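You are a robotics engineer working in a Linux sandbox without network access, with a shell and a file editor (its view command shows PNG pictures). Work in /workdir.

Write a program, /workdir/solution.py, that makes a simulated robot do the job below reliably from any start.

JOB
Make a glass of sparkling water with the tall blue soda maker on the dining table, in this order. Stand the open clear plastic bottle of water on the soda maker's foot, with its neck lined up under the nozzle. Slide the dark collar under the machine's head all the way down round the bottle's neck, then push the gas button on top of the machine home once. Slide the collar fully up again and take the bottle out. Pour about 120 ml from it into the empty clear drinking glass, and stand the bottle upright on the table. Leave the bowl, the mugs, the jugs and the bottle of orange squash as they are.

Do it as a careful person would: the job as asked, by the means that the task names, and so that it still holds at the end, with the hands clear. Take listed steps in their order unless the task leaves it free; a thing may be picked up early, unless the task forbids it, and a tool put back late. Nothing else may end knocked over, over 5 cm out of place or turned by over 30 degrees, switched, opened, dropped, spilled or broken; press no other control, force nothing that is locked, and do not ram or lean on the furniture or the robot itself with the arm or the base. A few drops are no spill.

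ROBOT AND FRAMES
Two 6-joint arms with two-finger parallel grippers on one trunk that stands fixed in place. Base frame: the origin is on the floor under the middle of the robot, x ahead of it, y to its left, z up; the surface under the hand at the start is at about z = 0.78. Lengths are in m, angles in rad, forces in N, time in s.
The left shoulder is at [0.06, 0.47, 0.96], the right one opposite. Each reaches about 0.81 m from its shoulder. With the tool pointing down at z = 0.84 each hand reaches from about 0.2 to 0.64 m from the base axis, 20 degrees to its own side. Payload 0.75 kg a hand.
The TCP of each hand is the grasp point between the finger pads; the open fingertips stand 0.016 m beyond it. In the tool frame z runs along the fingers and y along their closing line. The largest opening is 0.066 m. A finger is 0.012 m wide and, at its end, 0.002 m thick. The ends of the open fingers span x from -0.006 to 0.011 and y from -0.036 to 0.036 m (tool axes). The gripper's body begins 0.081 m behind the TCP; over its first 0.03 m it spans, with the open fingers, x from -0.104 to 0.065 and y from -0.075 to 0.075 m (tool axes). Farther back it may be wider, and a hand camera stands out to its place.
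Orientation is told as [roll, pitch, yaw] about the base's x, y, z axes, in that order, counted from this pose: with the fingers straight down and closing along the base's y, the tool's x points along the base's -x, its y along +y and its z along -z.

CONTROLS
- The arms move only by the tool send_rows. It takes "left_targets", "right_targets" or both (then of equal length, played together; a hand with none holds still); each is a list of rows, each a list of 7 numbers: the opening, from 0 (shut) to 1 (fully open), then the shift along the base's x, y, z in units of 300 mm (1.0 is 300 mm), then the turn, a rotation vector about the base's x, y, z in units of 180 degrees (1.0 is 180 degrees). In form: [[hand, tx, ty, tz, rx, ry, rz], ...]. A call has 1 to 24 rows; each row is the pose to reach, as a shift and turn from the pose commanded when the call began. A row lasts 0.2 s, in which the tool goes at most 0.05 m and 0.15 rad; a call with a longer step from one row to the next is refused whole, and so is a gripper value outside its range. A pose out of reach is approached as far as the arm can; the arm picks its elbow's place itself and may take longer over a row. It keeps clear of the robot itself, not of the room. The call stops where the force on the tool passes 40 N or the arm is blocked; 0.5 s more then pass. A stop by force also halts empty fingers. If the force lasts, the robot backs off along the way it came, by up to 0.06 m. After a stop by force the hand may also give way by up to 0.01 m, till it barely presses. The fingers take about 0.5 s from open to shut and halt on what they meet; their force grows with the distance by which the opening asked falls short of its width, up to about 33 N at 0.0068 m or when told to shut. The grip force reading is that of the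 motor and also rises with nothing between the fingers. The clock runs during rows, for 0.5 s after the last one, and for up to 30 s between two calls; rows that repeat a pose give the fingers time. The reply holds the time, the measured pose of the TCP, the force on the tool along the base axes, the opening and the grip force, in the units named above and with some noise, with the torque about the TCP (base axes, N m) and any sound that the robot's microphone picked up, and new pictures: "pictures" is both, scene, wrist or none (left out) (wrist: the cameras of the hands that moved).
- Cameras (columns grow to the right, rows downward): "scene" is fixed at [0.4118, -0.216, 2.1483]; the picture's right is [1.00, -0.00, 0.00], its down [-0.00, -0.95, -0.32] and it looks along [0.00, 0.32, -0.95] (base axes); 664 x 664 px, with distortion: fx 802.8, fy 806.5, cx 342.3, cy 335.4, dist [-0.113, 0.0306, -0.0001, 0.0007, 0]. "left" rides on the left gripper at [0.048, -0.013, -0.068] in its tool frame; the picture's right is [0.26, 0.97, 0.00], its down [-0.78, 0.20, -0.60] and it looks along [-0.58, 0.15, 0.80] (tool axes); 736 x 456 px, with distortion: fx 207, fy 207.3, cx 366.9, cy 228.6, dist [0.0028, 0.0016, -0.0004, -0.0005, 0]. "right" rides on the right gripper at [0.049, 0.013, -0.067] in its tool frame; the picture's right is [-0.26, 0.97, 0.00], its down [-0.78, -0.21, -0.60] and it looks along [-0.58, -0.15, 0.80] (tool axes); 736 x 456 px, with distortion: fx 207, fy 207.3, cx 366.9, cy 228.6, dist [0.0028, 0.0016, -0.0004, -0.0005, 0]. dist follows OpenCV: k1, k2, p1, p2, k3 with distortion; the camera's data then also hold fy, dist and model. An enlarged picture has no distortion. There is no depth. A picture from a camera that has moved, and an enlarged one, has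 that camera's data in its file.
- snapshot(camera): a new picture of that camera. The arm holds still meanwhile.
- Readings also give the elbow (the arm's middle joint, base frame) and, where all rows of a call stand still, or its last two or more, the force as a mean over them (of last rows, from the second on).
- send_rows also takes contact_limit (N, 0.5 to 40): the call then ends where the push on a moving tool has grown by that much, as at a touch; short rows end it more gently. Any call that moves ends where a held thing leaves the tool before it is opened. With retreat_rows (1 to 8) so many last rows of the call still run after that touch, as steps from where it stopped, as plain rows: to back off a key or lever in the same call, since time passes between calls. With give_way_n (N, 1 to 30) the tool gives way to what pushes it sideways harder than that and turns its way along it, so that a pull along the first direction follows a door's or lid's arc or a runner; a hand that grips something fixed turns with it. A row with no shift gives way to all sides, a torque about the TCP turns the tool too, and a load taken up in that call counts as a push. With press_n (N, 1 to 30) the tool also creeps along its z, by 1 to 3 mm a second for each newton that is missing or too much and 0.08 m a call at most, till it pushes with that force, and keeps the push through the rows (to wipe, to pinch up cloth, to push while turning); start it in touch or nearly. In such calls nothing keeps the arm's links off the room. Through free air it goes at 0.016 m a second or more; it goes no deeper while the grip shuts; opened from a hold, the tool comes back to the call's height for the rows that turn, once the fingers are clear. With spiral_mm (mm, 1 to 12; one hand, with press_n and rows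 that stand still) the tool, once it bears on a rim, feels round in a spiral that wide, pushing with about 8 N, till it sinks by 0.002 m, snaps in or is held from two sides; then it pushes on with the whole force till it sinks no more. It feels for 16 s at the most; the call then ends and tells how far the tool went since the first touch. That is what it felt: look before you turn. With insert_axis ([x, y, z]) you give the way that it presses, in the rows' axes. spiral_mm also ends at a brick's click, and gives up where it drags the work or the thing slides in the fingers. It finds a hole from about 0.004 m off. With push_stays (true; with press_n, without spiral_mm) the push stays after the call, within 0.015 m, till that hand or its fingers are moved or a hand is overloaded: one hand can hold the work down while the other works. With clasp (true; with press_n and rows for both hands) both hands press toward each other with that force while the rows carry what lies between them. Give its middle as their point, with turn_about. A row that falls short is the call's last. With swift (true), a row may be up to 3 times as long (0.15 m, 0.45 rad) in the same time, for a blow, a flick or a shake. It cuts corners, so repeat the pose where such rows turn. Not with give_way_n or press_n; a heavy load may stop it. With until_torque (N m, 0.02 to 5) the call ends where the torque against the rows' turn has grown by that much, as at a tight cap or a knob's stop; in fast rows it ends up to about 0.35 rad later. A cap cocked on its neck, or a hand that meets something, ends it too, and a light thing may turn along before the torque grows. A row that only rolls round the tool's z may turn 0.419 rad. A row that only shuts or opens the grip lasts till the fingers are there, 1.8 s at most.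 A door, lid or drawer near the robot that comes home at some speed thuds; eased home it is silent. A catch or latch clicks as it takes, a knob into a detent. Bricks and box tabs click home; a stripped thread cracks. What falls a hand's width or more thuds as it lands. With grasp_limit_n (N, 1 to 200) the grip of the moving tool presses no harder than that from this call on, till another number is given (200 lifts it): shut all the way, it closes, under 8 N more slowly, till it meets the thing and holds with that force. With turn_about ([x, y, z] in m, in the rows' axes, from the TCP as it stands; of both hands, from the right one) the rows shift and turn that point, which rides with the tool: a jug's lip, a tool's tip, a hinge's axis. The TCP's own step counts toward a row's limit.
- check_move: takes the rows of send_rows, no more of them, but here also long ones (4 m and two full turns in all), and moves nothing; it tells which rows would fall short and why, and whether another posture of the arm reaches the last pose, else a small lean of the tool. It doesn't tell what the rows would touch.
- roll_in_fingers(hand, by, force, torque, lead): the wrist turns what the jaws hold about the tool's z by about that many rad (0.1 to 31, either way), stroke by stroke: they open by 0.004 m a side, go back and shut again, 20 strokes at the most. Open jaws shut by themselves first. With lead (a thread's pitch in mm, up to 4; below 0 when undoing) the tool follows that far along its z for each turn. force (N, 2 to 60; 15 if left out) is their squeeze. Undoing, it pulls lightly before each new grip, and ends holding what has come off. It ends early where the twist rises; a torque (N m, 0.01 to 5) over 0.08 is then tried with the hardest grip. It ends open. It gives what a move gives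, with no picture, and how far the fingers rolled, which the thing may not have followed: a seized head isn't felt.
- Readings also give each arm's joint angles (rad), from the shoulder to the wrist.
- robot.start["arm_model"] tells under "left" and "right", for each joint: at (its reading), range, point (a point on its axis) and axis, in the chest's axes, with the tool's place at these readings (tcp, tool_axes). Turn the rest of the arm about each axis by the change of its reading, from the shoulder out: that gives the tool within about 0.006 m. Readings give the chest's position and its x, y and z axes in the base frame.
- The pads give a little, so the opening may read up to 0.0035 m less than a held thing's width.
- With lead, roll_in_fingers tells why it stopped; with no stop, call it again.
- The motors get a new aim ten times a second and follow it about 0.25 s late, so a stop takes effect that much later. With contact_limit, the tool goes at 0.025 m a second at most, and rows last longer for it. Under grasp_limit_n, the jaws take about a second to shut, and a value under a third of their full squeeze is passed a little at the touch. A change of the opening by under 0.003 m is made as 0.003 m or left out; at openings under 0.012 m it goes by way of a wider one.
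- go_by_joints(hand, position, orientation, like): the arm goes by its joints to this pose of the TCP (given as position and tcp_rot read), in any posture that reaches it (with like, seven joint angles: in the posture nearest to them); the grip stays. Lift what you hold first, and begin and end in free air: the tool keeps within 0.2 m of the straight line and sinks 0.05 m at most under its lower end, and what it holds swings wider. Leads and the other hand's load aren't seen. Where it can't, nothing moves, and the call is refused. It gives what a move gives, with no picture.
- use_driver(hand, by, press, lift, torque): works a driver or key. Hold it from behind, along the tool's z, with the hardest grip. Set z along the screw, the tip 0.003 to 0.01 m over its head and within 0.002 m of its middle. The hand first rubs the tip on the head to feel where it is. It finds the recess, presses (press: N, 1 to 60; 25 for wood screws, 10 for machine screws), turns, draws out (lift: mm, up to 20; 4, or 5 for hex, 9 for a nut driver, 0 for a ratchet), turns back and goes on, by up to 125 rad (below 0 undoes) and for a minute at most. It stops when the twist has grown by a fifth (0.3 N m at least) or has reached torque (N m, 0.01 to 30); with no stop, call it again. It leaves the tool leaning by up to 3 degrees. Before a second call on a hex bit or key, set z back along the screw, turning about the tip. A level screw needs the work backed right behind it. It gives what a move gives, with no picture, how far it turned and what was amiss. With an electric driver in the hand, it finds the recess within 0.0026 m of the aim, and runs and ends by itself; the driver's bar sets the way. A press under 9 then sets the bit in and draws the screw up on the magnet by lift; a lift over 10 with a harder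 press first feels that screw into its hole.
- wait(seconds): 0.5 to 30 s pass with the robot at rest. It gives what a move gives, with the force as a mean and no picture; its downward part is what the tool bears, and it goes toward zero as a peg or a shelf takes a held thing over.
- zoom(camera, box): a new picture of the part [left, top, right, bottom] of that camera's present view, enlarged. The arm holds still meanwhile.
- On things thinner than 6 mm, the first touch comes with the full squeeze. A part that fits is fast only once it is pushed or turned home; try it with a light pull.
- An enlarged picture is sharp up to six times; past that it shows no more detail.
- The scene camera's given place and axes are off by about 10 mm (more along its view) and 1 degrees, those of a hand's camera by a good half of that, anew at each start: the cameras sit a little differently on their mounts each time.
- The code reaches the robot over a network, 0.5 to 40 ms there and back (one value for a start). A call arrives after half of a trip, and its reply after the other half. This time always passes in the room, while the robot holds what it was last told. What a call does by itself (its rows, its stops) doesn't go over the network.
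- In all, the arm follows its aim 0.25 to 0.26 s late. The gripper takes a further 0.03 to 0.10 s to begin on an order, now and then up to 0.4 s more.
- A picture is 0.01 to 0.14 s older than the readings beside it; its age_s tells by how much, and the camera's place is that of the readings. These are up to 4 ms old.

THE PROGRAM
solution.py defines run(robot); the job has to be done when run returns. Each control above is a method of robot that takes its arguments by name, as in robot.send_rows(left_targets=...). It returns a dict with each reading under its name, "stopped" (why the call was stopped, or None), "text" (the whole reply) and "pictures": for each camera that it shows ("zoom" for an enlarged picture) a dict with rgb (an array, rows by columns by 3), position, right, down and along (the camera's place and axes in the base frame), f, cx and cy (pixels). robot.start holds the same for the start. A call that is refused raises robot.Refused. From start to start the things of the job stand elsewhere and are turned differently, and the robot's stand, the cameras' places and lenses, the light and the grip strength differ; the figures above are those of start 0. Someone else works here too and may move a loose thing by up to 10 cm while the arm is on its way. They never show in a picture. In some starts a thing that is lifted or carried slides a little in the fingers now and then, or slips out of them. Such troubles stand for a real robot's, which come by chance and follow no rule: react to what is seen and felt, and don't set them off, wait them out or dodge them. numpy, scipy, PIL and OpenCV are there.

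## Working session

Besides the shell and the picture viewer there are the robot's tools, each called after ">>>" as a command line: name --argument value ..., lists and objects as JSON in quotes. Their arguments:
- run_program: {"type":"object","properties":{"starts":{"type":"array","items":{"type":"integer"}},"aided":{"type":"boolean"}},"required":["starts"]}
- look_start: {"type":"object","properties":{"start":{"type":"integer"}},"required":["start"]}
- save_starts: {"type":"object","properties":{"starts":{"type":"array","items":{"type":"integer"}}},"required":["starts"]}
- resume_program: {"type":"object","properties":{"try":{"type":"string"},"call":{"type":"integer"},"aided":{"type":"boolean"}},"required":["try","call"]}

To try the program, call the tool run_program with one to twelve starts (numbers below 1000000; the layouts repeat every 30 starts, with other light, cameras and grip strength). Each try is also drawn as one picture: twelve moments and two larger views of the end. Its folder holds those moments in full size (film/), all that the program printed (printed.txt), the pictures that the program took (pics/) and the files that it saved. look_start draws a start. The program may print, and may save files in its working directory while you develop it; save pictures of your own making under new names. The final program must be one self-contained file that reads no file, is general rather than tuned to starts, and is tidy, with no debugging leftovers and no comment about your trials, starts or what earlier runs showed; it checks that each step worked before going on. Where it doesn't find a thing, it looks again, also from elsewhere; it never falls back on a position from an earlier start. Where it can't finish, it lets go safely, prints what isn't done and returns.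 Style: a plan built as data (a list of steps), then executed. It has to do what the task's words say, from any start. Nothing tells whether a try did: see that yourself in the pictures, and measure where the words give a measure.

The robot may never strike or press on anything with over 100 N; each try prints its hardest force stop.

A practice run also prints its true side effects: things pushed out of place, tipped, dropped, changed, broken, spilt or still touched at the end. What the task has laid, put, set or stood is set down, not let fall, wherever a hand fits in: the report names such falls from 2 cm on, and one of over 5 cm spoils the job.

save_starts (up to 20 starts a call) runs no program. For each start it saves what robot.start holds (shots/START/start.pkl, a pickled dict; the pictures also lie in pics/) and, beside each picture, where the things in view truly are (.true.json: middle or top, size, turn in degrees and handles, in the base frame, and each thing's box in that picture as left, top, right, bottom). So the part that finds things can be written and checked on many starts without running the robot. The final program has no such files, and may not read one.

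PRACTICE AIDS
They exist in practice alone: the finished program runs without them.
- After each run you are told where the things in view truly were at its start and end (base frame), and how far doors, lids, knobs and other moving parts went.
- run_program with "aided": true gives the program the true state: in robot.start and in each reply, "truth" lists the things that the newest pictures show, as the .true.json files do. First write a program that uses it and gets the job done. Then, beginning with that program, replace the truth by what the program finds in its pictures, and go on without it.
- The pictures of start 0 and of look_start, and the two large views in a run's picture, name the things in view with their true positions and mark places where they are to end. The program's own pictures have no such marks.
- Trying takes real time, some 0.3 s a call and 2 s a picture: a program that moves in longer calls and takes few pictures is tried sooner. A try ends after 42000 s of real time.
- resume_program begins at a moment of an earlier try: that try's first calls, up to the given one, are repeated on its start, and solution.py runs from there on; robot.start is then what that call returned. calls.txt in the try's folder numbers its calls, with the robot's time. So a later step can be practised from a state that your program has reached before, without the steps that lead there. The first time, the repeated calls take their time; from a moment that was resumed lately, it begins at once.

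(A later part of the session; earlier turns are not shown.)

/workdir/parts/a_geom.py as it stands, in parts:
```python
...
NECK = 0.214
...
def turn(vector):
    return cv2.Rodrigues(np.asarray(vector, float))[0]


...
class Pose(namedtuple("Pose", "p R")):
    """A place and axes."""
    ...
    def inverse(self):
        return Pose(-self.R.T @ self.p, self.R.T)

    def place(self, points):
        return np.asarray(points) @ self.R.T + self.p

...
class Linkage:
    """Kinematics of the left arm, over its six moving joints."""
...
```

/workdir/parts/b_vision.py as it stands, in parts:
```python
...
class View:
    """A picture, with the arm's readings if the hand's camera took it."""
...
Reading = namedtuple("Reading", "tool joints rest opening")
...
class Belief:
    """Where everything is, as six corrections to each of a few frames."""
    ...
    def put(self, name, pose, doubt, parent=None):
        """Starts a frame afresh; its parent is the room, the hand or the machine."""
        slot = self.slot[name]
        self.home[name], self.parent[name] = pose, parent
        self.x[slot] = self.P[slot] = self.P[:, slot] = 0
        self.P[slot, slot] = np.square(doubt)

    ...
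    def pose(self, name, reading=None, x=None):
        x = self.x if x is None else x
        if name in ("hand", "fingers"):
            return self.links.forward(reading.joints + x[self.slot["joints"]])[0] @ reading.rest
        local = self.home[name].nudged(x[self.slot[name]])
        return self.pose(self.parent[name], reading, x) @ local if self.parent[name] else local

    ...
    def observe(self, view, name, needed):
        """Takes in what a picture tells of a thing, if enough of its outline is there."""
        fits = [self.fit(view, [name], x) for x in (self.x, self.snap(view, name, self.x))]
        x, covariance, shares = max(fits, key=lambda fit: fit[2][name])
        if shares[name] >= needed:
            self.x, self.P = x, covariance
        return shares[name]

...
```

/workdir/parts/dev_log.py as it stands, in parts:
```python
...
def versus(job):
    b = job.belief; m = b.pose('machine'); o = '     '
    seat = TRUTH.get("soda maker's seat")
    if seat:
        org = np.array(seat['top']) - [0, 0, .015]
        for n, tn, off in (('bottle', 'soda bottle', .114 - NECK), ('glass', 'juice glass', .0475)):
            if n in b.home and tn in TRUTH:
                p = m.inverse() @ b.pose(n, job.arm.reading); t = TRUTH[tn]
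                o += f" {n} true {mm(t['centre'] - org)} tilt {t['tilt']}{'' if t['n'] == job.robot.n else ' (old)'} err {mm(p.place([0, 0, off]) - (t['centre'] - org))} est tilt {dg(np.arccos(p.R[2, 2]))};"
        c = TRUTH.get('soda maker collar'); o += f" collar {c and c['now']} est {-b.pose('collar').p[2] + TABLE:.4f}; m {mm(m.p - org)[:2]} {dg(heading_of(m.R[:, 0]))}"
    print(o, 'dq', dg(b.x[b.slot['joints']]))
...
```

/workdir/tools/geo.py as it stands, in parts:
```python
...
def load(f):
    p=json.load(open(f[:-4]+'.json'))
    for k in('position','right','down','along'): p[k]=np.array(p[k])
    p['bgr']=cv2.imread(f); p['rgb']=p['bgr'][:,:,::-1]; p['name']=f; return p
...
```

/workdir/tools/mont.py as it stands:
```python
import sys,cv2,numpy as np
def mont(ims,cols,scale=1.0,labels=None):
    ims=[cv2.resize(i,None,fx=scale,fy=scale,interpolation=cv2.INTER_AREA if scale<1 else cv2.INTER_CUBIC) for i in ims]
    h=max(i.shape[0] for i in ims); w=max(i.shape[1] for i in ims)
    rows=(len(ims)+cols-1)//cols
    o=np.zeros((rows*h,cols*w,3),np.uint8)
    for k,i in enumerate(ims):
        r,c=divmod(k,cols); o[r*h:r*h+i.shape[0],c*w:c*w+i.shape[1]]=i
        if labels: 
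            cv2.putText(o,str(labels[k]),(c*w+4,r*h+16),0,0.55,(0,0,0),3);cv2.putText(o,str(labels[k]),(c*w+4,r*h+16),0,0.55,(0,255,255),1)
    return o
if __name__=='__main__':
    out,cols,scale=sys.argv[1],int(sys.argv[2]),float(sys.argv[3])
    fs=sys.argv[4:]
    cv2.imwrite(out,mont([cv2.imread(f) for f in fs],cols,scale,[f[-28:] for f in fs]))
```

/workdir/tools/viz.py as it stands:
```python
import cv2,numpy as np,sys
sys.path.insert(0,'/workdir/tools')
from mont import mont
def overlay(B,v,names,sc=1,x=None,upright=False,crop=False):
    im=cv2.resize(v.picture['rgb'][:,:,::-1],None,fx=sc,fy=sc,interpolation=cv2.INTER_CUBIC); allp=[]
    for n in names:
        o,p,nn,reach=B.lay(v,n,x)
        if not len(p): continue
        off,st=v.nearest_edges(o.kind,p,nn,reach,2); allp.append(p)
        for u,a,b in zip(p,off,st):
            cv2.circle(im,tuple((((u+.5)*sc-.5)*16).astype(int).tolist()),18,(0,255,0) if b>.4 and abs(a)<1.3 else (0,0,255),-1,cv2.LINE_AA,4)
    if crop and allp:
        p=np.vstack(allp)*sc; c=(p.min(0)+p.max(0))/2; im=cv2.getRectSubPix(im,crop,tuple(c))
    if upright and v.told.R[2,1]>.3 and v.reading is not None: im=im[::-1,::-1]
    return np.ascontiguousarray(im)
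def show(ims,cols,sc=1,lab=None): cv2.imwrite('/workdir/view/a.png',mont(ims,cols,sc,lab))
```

```bash
cd /workdir; grep -v '^$' runs/008_start0/printed.txt | head -230 | cut -c1-260 | sed 's/glass true[^;]*;//'
```

```text
fingers 1.0
      bottle true [-228.0, -213.0, 114.0] tilt 0 err [-1.5, -1.1, 0.1] est tilt 0.0;  collar 0.0006 est 0.0000; m [10.5, 14.9] 0.0 dq [-0.0, -0.0, -0.0, -0.0, 0.0, -0.0]
1 t5 up: hand [-211.8, 101.9, 334.5] miss [2.8, -0.3, -5.5] [0.5, 0.6, 0.2] lag [0.2, -1.0, -0.1, 0.0, 0.4, 0.2] F [12.0, -3.0, 1.0] op 0.066 0.1
   look 2 {'machine': np.float64(0.82)}
      bottle true [-228.0, -213.0, 114.0] tilt 0 err [-1.8, -0.7, 0.1] est tilt 0.0;  collar 0.0006 est 0.0000; m [9.7, 13.5] 0.3 dq [-2.9, -0.3, -0.3, -1.2, 0.1, -1.9]
   look 4 {'machine': np.float64(0.73)}
      bottle true [-228.0, -213.0, 114.0] tilt 0 err [-2.0, -0.3, 0.1] est tilt 0.0;  collar 0.0006 est 0.0000; m [8.2, 13.6] 0.7 dq [-3.1, -0.9, 0.4, -1.8, -0.3, -2.1]
6 t10 off: hand [-317.2, -79.5, 215.0] miss [-0.8, -1.0, 0.9] [-0.2, -0.0, -0.4] lag [-0.0, 0.0, -0.6, 0.2, 0.4, 0.0] F [-8.0, 9.0, 2.0] op 0.066 0.1
   look 7 {'machine': np.float64(0.96), 'bottle': np.float64(0.48)}
      bottle true [-228.0, -213.0, 114.0] tilt 0 err [1.3, 0.6, 0.0] est tilt 0.0;  collar 0.0006 est -0.0000; m [6.8, 14.2] 0.8 dq [-3.0, -2.2, 0.8, -0.1, 0.8, -4.2]
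8 t12 near0: hand [-264.0, -152.8, 213.9] miss [0.6, 0.8, -0.1] [0.0, -0.1, 1.0] lag [-0.2, 0.0, -0.7, -0.5, 0.4, 0.4] F [-5.0, 13.0, 4.0] op 0.066 0.1
8 t12 near: hand [-264.0, -152.8, 213.9] miss [0.6, 0.8, -0.1] [0.0, -0.1, 1.0] lag [-0.2, 0.0, -0.7, -0.5, 0.4, 0.4] F [-5.0, 13.0, 4.0] op 0.066 0.1
   look 9 {'machine': np.float64(0.44), 'bottle': np.float64(0.57)}
      bottle true [-228.0, -213.0, 114.0] tilt 0 err [2.5, -0.9, 0.1] est tilt 0.0;  collar 0.0006 est 0.0000; m [7.5, 13.5] 0.8 dq [-2.2, -1.2, 1.1, 1.0, -0.2, -5.2]
12 t16 at0: hand [-225.6, -212.8, 213.5] miss [-0.2, 1.1, -0.6] [0.2, -0.0, 1.3] lag [-0.1, 0.0, -0.9, -0.2, 0.5, 0.2] F [-8.0, 11.0, 2.0] op 0.066 0.1
17 t21 at: hand [-225.3, -213.9, 212.2] miss [0.2, -0.0, -1.9] [0.1, 0.2, 1.4] lag [-0.1, -1.0, -0.2, -0.5, 0.9, 0.1] F [3.0, -4.0, -2.0] op 0.066 0.1
   look 18 {'machine': np.float64(0.6), 'bottle': np.float64(0.79)}
      bottle true [-228.0, -213.0, 114.0] tilt 0 err [3.7, -1.8, 0.1] est tilt 0.0;  collar 0.0006 est 0.0001; m [7.9, 13.3] 0.8 dq [-2.1, -0.3, 0.6, 1.2, -1.2, -4.9]
19 t22 shut: hand [-224.4, -215.8, 210.7] miss [1.4, -2.0, -3.4] [-0.7, 0.3, 1.2] lag [0.1, -1.0, -0.2, -0.1, 0.9, -0.3] F [2.0, -4.0, -0.0] op 0.0398 33.2
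   look 20 {'machine': np.float64(0.61), 'bottle': np.float64(0.72)}
      bottle true [-228.0, -213.0, 114.0] tilt 0 err [3.8, -1.9, 0.1] est tilt 0.0;  collar 0.0006 est 0.0001; m [8.1, 13.2] 0.8 dq [-2.2, -0.3, 0.6, 1.1, -1.3, -4.7]
21 t24 lift0: hand [-228.2, -214.0, 229.5] miss [-2.3, -0.3, -29.5] [3.0, 1.4, 0.8] lag [-0.2, -3.2, -1.1, -0.1, 0.8, 0.1] F [-1.0, 0.0, -16.0] op 0.0358 32.2
   look 22 {'machine': np.float64(0.41), 'bottle': np.float64(0.49)}
      bottle true [-232.0, -210.0, 128.0] tilt 1 err [-1.4, -1.7, 1.0] est tilt 2.8;  collar 0.0006 est 0.0001; m [8.2, 13.2] 0.8 dq [-2.2, -0.2, 0.6, 1.1, -1.4, -4.7]
23 t26 lift: hand [-226.1, -213.2, 259.8] miss [-0.2, 0.6, 0.8] [0.3, 0.1, 1.1] lag [-0.1, -3.0, -1.1, -0.4, 0.2, 0.4] F [-1.0, 1.0, -17.0] op 0.0348 28.1
   look 24 {'machine': np.float64(0.57), 'bottle': np.float64(0.23)}
      bottle true [-227.0, -213.0, 158.0] tilt 3 err [-1.9, -2.8, 1.9] est tilt 2.0;  collar 0.0006 est 0.0001; m [8.1, 13.2] 0.8 dq [-2.1, -0.1, 0.7, 1.1, -1.4, -4.6]
25 t30 gate0: hand [-134.8, -27.5, 267.7] miss [2.5, -3.0, 9.3] [-0.7, -0.8, 1.0] lag [-0.2, -2.6, -0.1, -0.1, -0.2, 0.2] F [13.0, -11.0, -9.0] op 0.0346 28.4
   look 28 {'machine': np.float64(1.0), 'bottle': np.float64(0.26)}
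      bottle true [-134.0, -19.0, 160.0] tilt 4 err [-2.9, -4.7, 3.8] est tilt 0.8;  collar 0.0006 est 0.0001; m [8.2, 13.1] 0.8 dq [-2.2, -0.2, 0.5, 0.7, -1.5, -4.7]
32 t37 gate1: hand [-58.0, -10.0, 244.2] miss [0.5, 0.6, 0.9] [0.1, -0.4, 0.9] lag [-0.2, -0.4, -1.4, 0.0, 0.7, 0.1] F [-14.0, 8.0, -3.0] op 0.0346 27.7
   look 33 {'machine': np.float64(0.83), 'bottle': np.float64(0.23)}
      bottle true [-56.0, -6.0, 141.0] tilt 4 err [-2.2, -4.6, 2.1] est tilt 0.5;  collar 0.0006 est 0.0001; m [8.2, 12.9] 0.8 dq [-2.2, 0.2, 0.6, 0.5, -2.2, -4.3]
38 t42 gate2: hand [-42.6, -8.6, 232.8] miss [1.1, -0.7, -1.6] [0.2, 0.1, 0.7] lag [0.2, -2.0, -0.3, 0.2, 0.6, -0.6] F [10.0, -7.0, -6.0] op 0.0346 27.7
   look 39 {'machine': np.float64(0.71), 'bottle': np.float64(0.21)}
      bottle true [-42.0, -4.0, 132.0] tilt 3 err [-1.2, -4.3, 0.4] est tilt 0.1;  collar 0.0007 est 0.0000; m [8.3, 12.8] 0.8 dq [-2.2, 0.3, 0.6, 0.4, -2.4, -4.2]
42 t45 in0: hand [0.1, -0.3, 234.0] miss [-0.5, -0.2, -0.4] [0.0, 0.3, 1.0] lag [-0.3, -0.5, -1.3, -0.5, 0.2, 0.2] F [-16.0, 9.0, -3.0] op 0.0346 27.8
42 t45 in: hand [0.1, -0.3, 234.0] miss [-0.5, -0.2, -0.4] [0.0, 0.3, 1.0] lag [-0.3, -0.5, -1.3, -0.5, 0.2, 0.2] F [-16.0, 9.0, -3.0] op 0.0346 27.8
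   look 43 {'machine': np.float64(0.75), 'bottle': np.float64(0.29)}
      bottle true [0.0, 3.0, 134.0] tilt 3 err [-1.0, -4.0, 0.2] est tilt 0.3;  collar 0.0007 est 0.0000; m [8.3, 12.8] 0.9 dq [-2.2, 0.5, 0.5, 0.4, -2.6, -4.1]
44 t46 down: hand [1.6, 0.0, 231.2] miss [1.0, 0.1, -0.2] [-0.1, 0.3, 0.9] lag [-0.2, -0.6, -1.1, -0.1, -0.1, -0.3] F [-12.0, 5.0, 1.0] op 0.0346 27.3
45 t47 down: hand [2.0, -0.3, 231.3] miss [1.4, -0.2, 3.9] [-0.2, -0.3, 0.8] lag [-0.1, -0.4, -0.7, 0.0, -0.3, -0.5] F [-7.0, 3.0, 3.0] op 0.0346 27.7
46 t48 down: hand [2.3, -0.2, 231.3] miss [1.7, -0.0, 5.9] [-0.6, -1.1, 0.9] lag [-0.1, -0.5, -0.2, 0.0, 0.5, -0.6] F [3.0, 0.0, 4.0] op 0.0344 27.5
   look 47 {'machine': np.float64(0.75), 'bottle': np.float64(0.21)}
      bottle true [2.0, 4.0, 131.0] tilt 3 err [1.8, -4.9, 0.6] est tilt 1.2;  collar 0.0007 est 0.0000; m [8.4, 12.7] 0.9 dq [-2.2, 0.5, 0.5, 0.3, -2.6, -4.0]
49 t50 open: hand [2.4, -0.0, 230.7] miss [1.9, 0.1, 5.4] [-0.3, -1.2, 0.8] lag [-0.1, -0.5, -0.2, -0.1, 0.5, -0.2] F [0.0, 0.0, 2.0] op 0.066 0.1
   look 50 {'machine': np.float64(0.74), 'bottle': np.float64(0.48)}
      bottle true [6.0, 8.0, 130.0] tilt 0 err [1.3, 0.4, -1.4] est tilt 0.0;  collar 0.0007 est -0.0002; m [6.7, 9.7] 0.6 dq [-2.0, 0.1, 0.4, -0.0, -1.8, -3.6]
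53 t54 out: hand [-52.9, 26.5, 229.4] miss [0.8, -0.3, 0.4] [0.0, -0.2, 0.8] lag [-0.1, -2.2, 0.2, -0.5, 0.4, 0.8] F [14.0, -6.0, -6.0] op 0.066 0.1
   look 54 {'machine': np.float64(0.72), 'bottle': np.float64(0.5)}
      bottle true [6.0, 8.0, 130.0] tilt 0 err [1.5, 0.1, -1.4] est tilt 0.0;  collar 0.0007 est -0.0002; m [6.6, 9.8] 0.6 dq [-2.1, 0.0, 0.6, 0.1, -1.8, -3.9]
   look 56 {'machine': np.float64(0.88), 'bottle': np.float64(0.61)}
      bottle true [6.0, 8.0, 130.0] tilt 0 err [1.5, 0.2, -1.6] est tilt 0.0;  collar 0.0007 est -0.0002; m [6.7, 9.8] 0.6 dq [-2.2, -0.6, 1.1, 0.5, -1.4, -4.4]
61 t64 tab off: hand [-148.4, 50.1, 344.2] miss [0.7, 1.0, 2.7] [-0.3, -0.4, -0.1] lag [0.6, 0.3, -0.3, 2.9, -0.5, -2.2] F [-6.0, 4.0, 1.0] op 0.066 0.0
   look 62 {'machine': np.float64(0.81), 'collar': np.float64(0.82)}
      bottle true [6.0, 8.0, 130.0] tilt 0 err [1.5, 0.2, -1.6] est tilt 0.0;  collar 0.0007 est -0.0003; m [6.5, 9.5] 0.9 dq [-1.6, -0.6, 1.1, 0.5, -1.4, -4.0]
69 t72 tab near: hand [-95.7, 19.2, 340.7] miss [1.0, -0.6, -0.8] [0.1, 0.3, -0.1] lag [0.4, -0.7, 0.2, 2.2, -0.7, -1.7] F [5.0, 0.0, -2.0] op 0.036 0.0
   look 70 {'machine': np.float64(0.83), 'collar': np.float64(0.71)}
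      bottle true [6.0, 8.0, 130.0] tilt 0 err [1.6, 0.3, -1.6] est tilt 0.0;  collar 0.0007 est -0.0003; m [6.3, 9.5] 0.9 dq [-1.6, -0.5, 1.1, 0.1, -1.3, -3.7]
73 t76 tab: hand [-62.1, -0.7, 341.2] miss [-0.1, -0.7, -0.3] [-0.0, -0.0, -0.3] lag [0.3, 0.2, -0.8, 2.3, -0.4, -1.8] F [-18.0, 8.0, -4.0] op 0.0358 0.1
   look 74 {'machine': np.float64(0.77), 'collar': np.float64(0.57)}
      bottle true [6.0, 8.0, 130.0] tilt 0 err [1.6, 0.3, -1.6] est tilt 0.0;  collar 0.0007 est -0.0003; m [6.3, 9.5] 0.9 dq [-1.6, -0.5, 1.1, 0.1, -1.3, -3.7]
75 t78 tab shut: hand [-60.8, -1.6, 341.1] miss [1.3, -1.6, -0.4] [-0.1, -0.1, -0.4] lag [0.3, -0.0, -0.5, 2.3, -0.4, -2.0] F [-12.0, 6.0, -1.0] op 0.0062 32.6
   look 76 {}
      bottle true [6.0, 8.0, 131.0] tilt 0 err [1.6, 0.3, -2.6] est tilt 0.0;  collar 0.0007 est -0.0003; m [6.3, 9.5] 0.9 dq [-1.6, -0.5, 1.1, 0.1, -1.3, -3.7]
77 t79 slide: hand [-62.5, -1.4, 339.8] miss [-0.5, -1.4, 18.3] [-1.0, -2.0, -0.7] lag [0.2, 0.8, 0.7, 2.7, -0.2, -2.3] F [4.0, -4.0, 13.0] op 0.0064 33.1
78 t80 slide: hand [-62.7, -1.6, 304.9] miss [-0.6, -1.6, 3.4] [-0.2, -0.6, -0.6] lag [-0.0, 1.0, 0.7, 2.3, 0.2, -1.9] F [3.0, -6.0, 13.0] op 0.0062 32.9
79 t82 slide: hand [-63.0, -1.8, 282.7] miss [-0.9, -1.8, 1.2] [0.0, -0.1, -0.8] lag [-0.1, 1.1, 0.8, 3.0, 0.1, -2.2] F [7.0, -9.0, 14.0] op 0.0062 33.0
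80 t83 slide: hand [-63.2, -1.9, 262.7] miss [-1.1, -1.9, 1.2] [0.2, -0.2, -0.7] lag [-0.5, 1.2, 0.9, 2.3, -0.2, -1.4] F [6.0, -7.0, 14.0] op 0.0062 33.6
81 t84 slide: hand [-62.9, -1.9, 261.6] miss [-0.9, -1.9, 20.1] [-1.0, -2.4, -0.8] lag [-0.7, 2.7, 1.5, 2.3, 0.5, -1.2] F [5.0, -10.0, 25.0] op 0.0064 33.4
   look 82 {}
      bottle true [6.0, 8.0, 130.0] tilt 0 err [1.6, 0.3, -1.6] est tilt 0.0;  collar 0.0794 est -0.0003; m [6.3, 9.5] 0.9 dq [-1.6, -0.5, 1.1, 0.1, -1.3, -3.7]
84 t86 tab open: hand [-62.9, -0.6, 246.1] lag [-0.6, 1.5, 0.8, 2.3, 0.5, -0.9] F [3.0, -8.0, 17.0] op 0.0386 6.9
   look 86 {'machine': np.float64(0.74), 'collar': np.float64(0.58), 'bottle': np.float64(0.39)}
      bottle true [6.0, 8.0, 130.0] tilt 0 err [1.0, -0.0, -1.5] est tilt 0.0;  collar 0.0794 est 0.0778; m [7.4, 10.6] 0.9 dq [-1.2, -0.4, 0.7, 2.2, -0.8, -5.0]
   look 88 {'machine': np.float64(0.74)}
      bottle true [6.0, 8.0, 130.0] tilt 0 err [1.0, -0.0, -1.5] est tilt 0.0;  collar 0.0794 est 0.0776; m [7.9, 10.3] 1.0 dq [-1.5, -1.5, 1.0, 2.6, 0.0, -4.7]
91 t97 btn off: hand [-105.1, 62.3, 500.0] miss [0.7, 0.8, 0.9] [0.0, 0.1, -1.9] lag [-0.1, 0.1, -1.2, 0.0, 1.1, 0.0] F [-12.0, 4.0, -14.0] op 0.0 22.7
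   look 92 {'machine': np.float64(0.65)}
      bottle true [6.0, 8.0, 130.0] tilt 0 err [1.0, 0.0, -1.4] est tilt 0.0;  collar 0.0794 est 0.0776; m [7.7, 10.4] 0.9 dq [-2.1, -0.4, -0.4, 1.3, 0.4, -4.5]
94 t100 btn over: hand [11.5, 4.0, 498.5] miss [1.3, -0.7, 0.6] [0.0, -0.1, -1.3] lag [-0.1, -0.3, -0.5, 0.6, 0.4, -0.1] F [4.0, -2.0, 8.0] op 0.0 22.6
   look 95 {'machine': np.float64(0.95)}
      bottle true [6.0, 8.0, 130.0] tilt 0 err [1.0, 0.0, -1.4] est tilt 0.0;  collar 0.0794 est 0.0776; m [7.7, 10.5] 0.9 dq [-1.5, 0.1, -0.5, 0.7, -0.3, -4.3]
96 t101 press: hand [15.9, -0.4, 474.9] miss [5.7, -5.1, -13.0] [0.4, 1.1, -1.1] lag [-0.3, -1.9, -0.3, 0.3, 0.4, 0.2] F [25.0, -13.0, 18.0] op 0.0 22.6
   look 97 {}
      bottle true [6.0, 8.0, 130.0] tilt 0 err [1.0, 0.0, -1.4] est tilt 0.0;  collar 0.0794 est 0.0776; m [7.7, 10.5] 0.9 dq [-1.5, 0.1, -0.5, 0.7, -0.3, -4.3]
{'name': 'soda maker gas button', 'centre': [0.609, 0.198, 1.234], 'handles': [[0.609, 0.198, 1.238]], 'moves': 'slides', 'axis': [0.0, 0.0, -1.0], 'now': 0.0013, 'shut_open': [0.0, 0.004], 'n': 97}
98 t103 press: hand [10.4, 4.4, 476.0] miss [0.1, -0.3, -1.9] [0.1, 0.4, -0.8] lag [-0.3, -2.0, -0.1, 0.6, 0.2, -0.2] F [24.0, -13.0, 18.0] op 0.0 22.4
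   look 99 {}
      bottle true [6.0, 8.0, 130.0] tilt 0 err [1.0, 0.0, -1.4] est tilt 0.0;  collar 0.0794 est 0.0776; m [7.7, 10.5] 0.9 dq [-1.5, 0.1, -0.5, 0.7, -0.3, -4.3]
{'name': 'soda maker gas button', 'centre': [0.609, 0.198, 1.236], 'handles': [[0.609, 0.198, 1.239]], 'moves': 'slides', 'axis': [0.0, 0.0, -1.0], 'now': 0.0001, 'shut_open': [0.0, 0.004], 'n': 99}
100 t104 press: hand [9.5, 6.4, 474.1] miss [-0.7, 1.6, 3.2] [-0.5, -0.3, -0.9] lag [-0.1, -1.5, -0.3, 0.0, 0.4, 0.0] F [22.0, -11.0, 17.0] op 0.0 22.7
   look 101 {}
      bottle true [6.0, 8.0, 130.0] tilt 0 err [1.0, 0.0, -1.4] est tilt 0.0;  collar 0.0794 est 0.0776; m [7.7, 10.5] 0.9 dq [-1.5, 0.1, -0.5, 0.7, -0.3, -4.3]
{'name': 'soda maker gas button', 'centre': [0.609, 0.198, 1.234], 'handles': [[0.609, 0.198, 1.238]], 'moves': 'slides', 'axis': [0.0, 0.0, -1.0], 'now': 0.0018, 'shut_open': [0.0, 0.004], 'n': 101}
   # 102 None ['heard: click']
102 t105 press: hand [8.9, 6.6, 472.0] miss [-1.4, 1.8, 5.1] [-0.2, -0.7, -0.9] lag [-0.1, -1.0, -0.6, 0.4, 0.9, -0.3] F [21.0, -9.0, 17.0] op 0.0 22.3
   look 103 {}
      bottle true [6.0, 8.0, 130.0] tilt 0 err [1.0, 0.0, -1.4] est tilt 0.0;  collar 0.0794 est 0.0776; m [7.7, 10.5] 0.9 dq [-1.5, 0.1, -0.5, 0.7, -0.3, -4.3]
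{'name': 'soda maker gas button', 'centre': [0.609, 0.198, 1.232], 'handles': [[0.609, 0.198, 1.235]], 'moves': 'slides', 'axis': [0.0, 0.0, -1.0], 'now': 0.004, 'shut_open': [0.0, 0.004], 'n': 103}
104 t106 press: hand [8.6, 5.9, 471.9] miss [-1.6, 1.1, 7.0] [-0.2, -0.9, -0.8] lag [-0.1, -0.6, -0.5, 0.7, 1.3, -0.4] F [20.0, -9.0, 19.0] op 0.0 22.1
   look 105 {}
      bottle true [6.0, 8.0, 130.0] tilt 0 err [1.0, 0.0, -1.4] est tilt 0.0;  collar 0.0794 est 0.0776; m [7.7, 10.5] 0.9 dq [-1.5, 0.1, -0.5, 0.7, -0.3, -4.3]
{'name': 'soda maker gas button', 'centre': [0.609, 0.198, 1.232], 'handles': [[0.609, 0.198, 1.235]], 'moves': 'slides', 'axis': [0.0, 0.0, -1.0], 'now': 0.004, 'shut_open': [0.0, 0.004], 'n': 105}
106 t107 press: hand [7.5, 5.4, 471.8] miss [-2.8, 0.6, 6.9] [-0.3, -0.5, -0.8] lag [-0.2, -0.0, -0.2, 0.7, 1.1, -0.4] F [-7.0, 4.0, -4.0] op 0.0 22.3
   look 107 {}
      bottle true [6.0, 8.0, 130.0] tilt 0 err [1.0, 0.0, -1.4] est tilt 0.0;  collar 0.0794 est 0.0776; m [7.7, 10.5] 0.9 dq [-1.5, 0.1, -0.5, 0.7, -0.3, -4.3]
{'name': 'soda maker gas button', 'centre': [0.609, 0.198, 1.232], 'handles': [[0.609, 0.198, 1.235]], 'moves': 'slides', 'axis': [0.0, 0.0, -1.0], 'now': 0.004, 'shut_open': [0.0, 0.004], 'n': 107}
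109 t108 btn up: hand [8.9, 2.5, 505.8] miss [-1.3, -2.2, -7.2] [0.2, 0.8, -1.5] lag [-0.3, 1.0, -3.0, 0.0, 2.0, -0.0] F [-24.0, 10.0, -22.0] op 0.0 22.5
   look 110 {}
      bottle true [6.0, 8.0, 130.0] tilt 0 err [1.0, 0.0, -1.4] est tilt 0.0;  collar 0.0794 est 0.0776; m [7.7, 10.5] 0.9 dq [-1.5, 0.1, -0.5, 0.7, -0.3, -4.3]
   look 112 {'machine': np.float64(0.81)}
      bottle true [6.0, 8.0, 130.0] tilt 0 err [1.0, 0.0, -1.4] est tilt 0.0;  collar 0.0794 est 0.0776; m [7.7, 10.5] 0.9 dq [-0.9, 0.8, -2.3, -0.6, 1.7, -3.7]
   # 114 None ["left hand out of reach, approached as far as the arm can: row 10 (row 10: the arm can't take that pose from this posture; short by 0.004 m and 0.035 rad)"]
Traceback (most recent call last):
  File "solution.py", line 798, in run
    try: body(Job(robot))
         ~~~~^^^^^^^^^^^^
  File "solution.py", line 790, in body
    g = A.short_of(tab(0), .12); A.swing(A.solve(g, np.r_[A.joints[:4], -.5, -deg(90)], True)); job.look('machine')
                                 ~~~~~~~^^^^^^^^^^^^^^^^^^^^^^^^^^^^^^^^^^^^^^^^^^^^^^^^^^^^^^
  File "solution.py", line 620, in swing
    self.travel(np.linspace(self.joints, q, 30), pace)
    ~~~~~~~~~~~^^^^^^^^^^^^^^^^^^^^^^^^^^^^^^^^^^^^^^^
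  File "solution.py", line 617, in travel
    self.play(np.column_stack([np.interp(marks, cost, joint) for joint in path.T]), **options)
    ~~~~~~~~~^^^^^^^^^^^^^^^^^^^^^^^^^^^^^^^^^^^^^^^^^^^^^^^^^^^^^^^^^^^^^^^^^^^^^^^^^^^^^^^^^
  File "solution.py", line 605, in play
    raise Halted(self.reply["stopped"] or "a place is out of reach")
<run_path>.Halted: a place is out of reach
```

View /workdir/runs/008_start0/film.png

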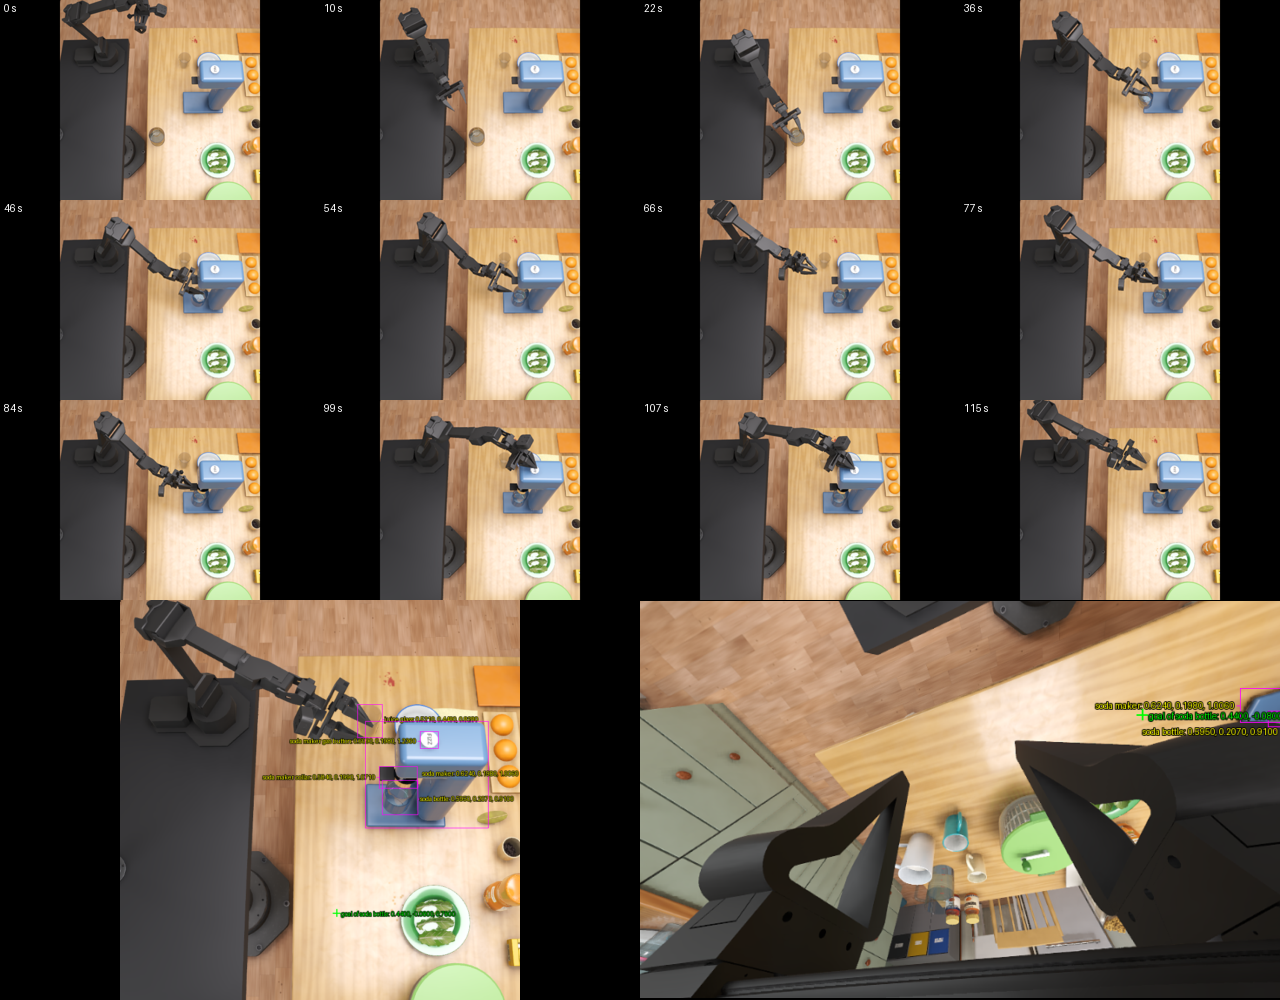

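```bash
cd /workdir; cat > tools/rp.py <<'E'
"offline access to a run's logged views"
import sys,json,pickle,time,glob
sys.path.insert(0,'/workdir/tools')
exec(open('/workdir/parts/a_geom.py').read()+open('/workdir/parts/b_vision.py').read())
from viz import *
np.set_printoptions(linewidth=200,suppress=True)
def mm(v): return np.round(np.asarray(v)*1000,1).tolist()
def dg(v): return np.round(np.degrees(v),1).tolist()
class Run:
    def __init__(s,name):
        s.dir=glob.glob(f'/workdir/runs/{name}*')[0]; L=pickle.load(open(s.dir+'/log.pkl','rb')); s.log=L['log']; s.start=L['start']; s.K=Linkage(s.start)
        s.views=[l for l in s.log if l['k']=='view']
    def get(s,l):
        if isinstance(l,int): l=[v for v in s.views if v['n']==l][0]
        p,rd=l['view']; p=dict(p); p['rgb']=cv2.imdecode(p['rgb'],1)
        v=View(p,rd and Reading(Pose(*rd[0]),rd[1],Pose(*rd[2]),rd[3]))
        B=Belief(s.K); st=l['state']; B.x=st['x'].copy(); B.P=st['P'].copy(); B.home={k:Pose(*a) for k,a in st['home'].items()}; B.parent=dict(st['parent'])
        return v,B,l
if __name__=='__main__':
    R=Run(sys.argv[1]); ims=[];lab=[]; sc=float(sys.argv[3])
    for n in sys.argv[4:]:
        v,B,l=R.get(int(n)); names=[t for t in l['tag'] if t in B.home]
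        sh=[round(float(B.observe(v,t,.3)),2) for t in names]
        ims.append(overlay(B,v,names,sc,upright=True)); lab.append(f'{n} {sh}')
    show(ims,int(sys.argv[2]),1,lab)
E
python3 tools/rp.py 008 2 1.3 9 18 24 28 43 50
```

```text
(no output)
```

View /workdir/view/a.png

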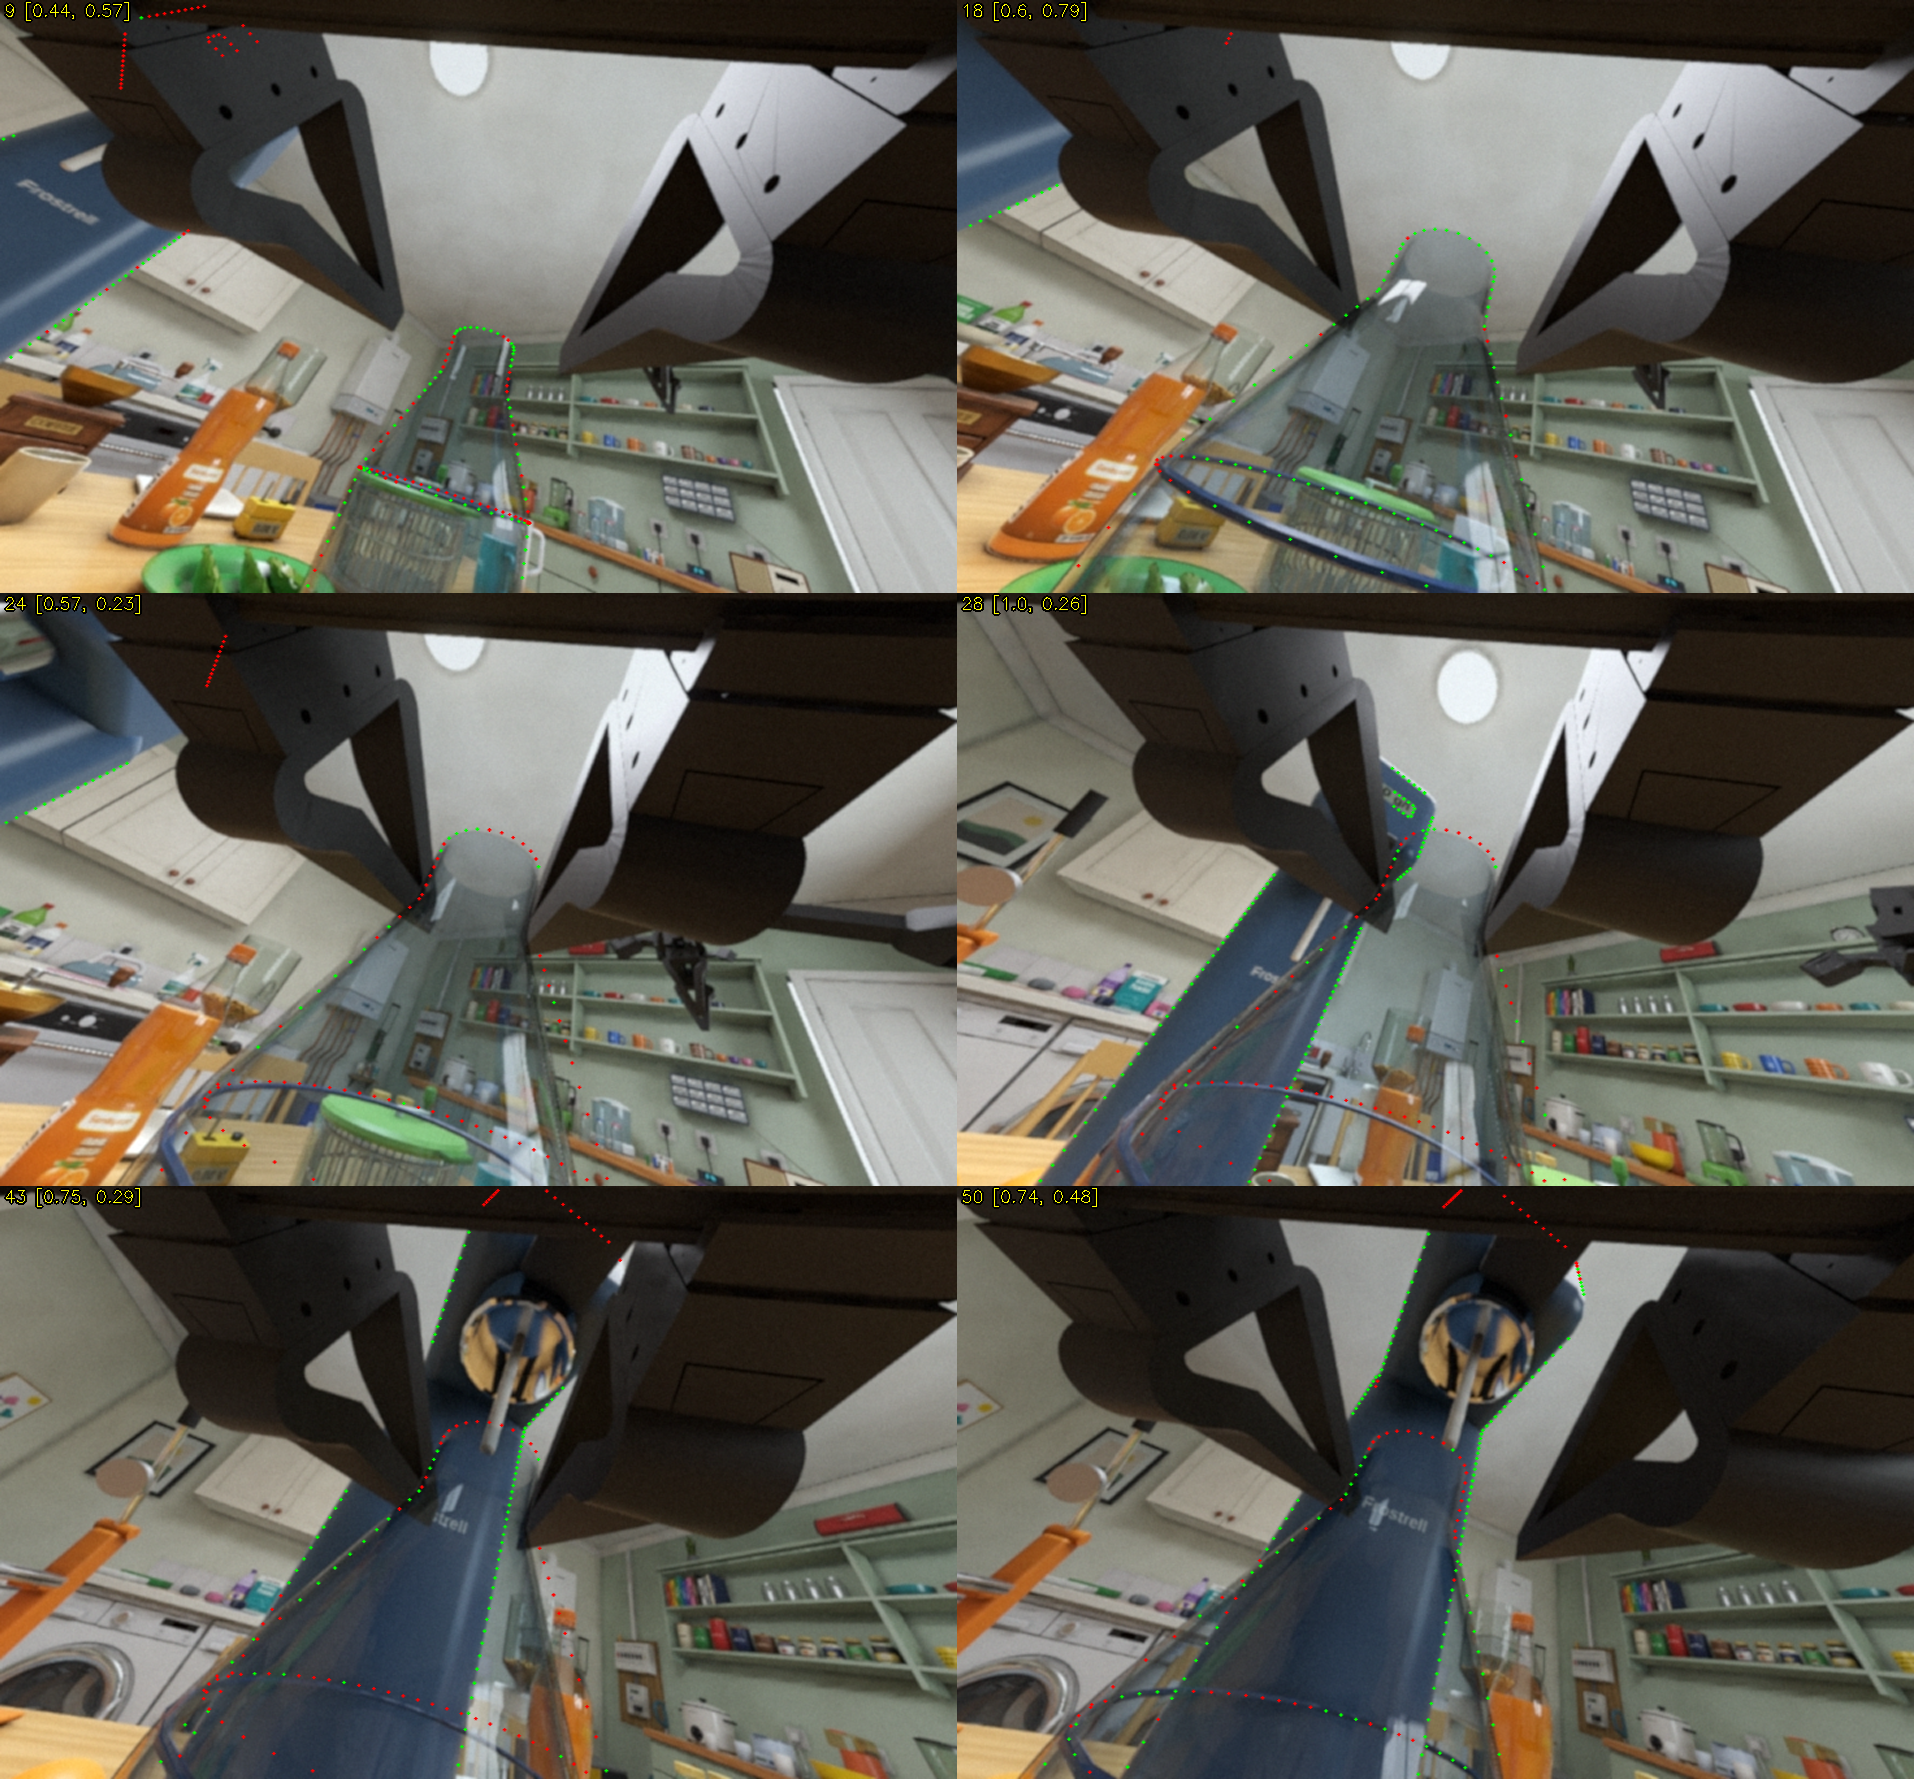

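```bash
cd /workdir; cat > tools/t_held.py <<'E'
from rp import *
R=Run('008'); ims=[]
for n in (20,22,24,28,33,39,43,47):
    v,B,l=R.get(n); B.observe(v,'machine',.3)
    B.put('bottle',Pose(np.zeros(3),np.array([[0,0,1.],[0,1,0],[-1,0,0]]).T),[.003,.002,.003,1e-3,.04,.04],'hand') if 0 else None
    B.put('bottle',Pose(np.zeros(3),turn([0,-np.pi/2,0])),[.003,.002,.003,1e-3,.04,.04],'hand')
    t0=time.time(); sh=B.observe(v,'bottle',.2); p=B.pose('machine').inverse()@B.pose('bottle',v.reading); t=l['truth']['soda bottle']
    print(n,round(sh,2),mm(B.x[B.slot['bottle']][:3]),dg(B.x[B.slot['bottle']][3:]),'err',mm(p.place([0,0,.114-NECK])-(t['centre']-np.array([.59,.2,.78]))),'tilt',dg(np.arccos(p.R[2,2])),t['tilt'],round(time.time()-t0,2))
    ims.append(overlay(B,v,['bottle'],1.3,upright=True)[200:,100:700])
show(ims,3)
E
python3 tools/t_held.py
```

```text
20 0.76 [-3.5, -0.3, -0.7] [0.0, 0.6, 1.0] err [3.3, -1.7, 0.1] tilt 0.4 0 0.16
22 0.56 [0.2, 0.3, -1.2] [-0.0, -1.3, -0.7] err [0.8, 0.2, 0.1] tilt 2.2 1 0.12
24 0.65 [3.9, -0.6, -1.7] [-0.0, -3.4, 1.3] err [4.2, -2.2, -2.5] tilt 3.4 3 0.12
28 0.5 [2.2, 0.2, -1.7] [0.0, -1.8, -0.8] err [-1.3, -2.7, 1.1] tilt 2.0 4 0.11
33 0.61 [3.8, 0.0, -2.1] [-0.0, -3.0, 0.8] err [2.1, -1.1, -2.1] tilt 3.8 4 0.12
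39 0.59 [3.8, 1.2, -0.5] [0.0, -2.5, 0.3] err [3.7, -0.8, -3.8] tilt 2.7 3 0.12
43 0.64 [3.8, -0.0, -1.5] [0.0, -2.2, 0.6] err [2.0, -0.1, -4.1] tilt 2.6 3 0.12
47 0.61 [3.5, -0.2, -1.3] [0.0, -0.5, 0.6] err [2.2, -0.0, -3.4] tilt 2.7 3 0.12
```

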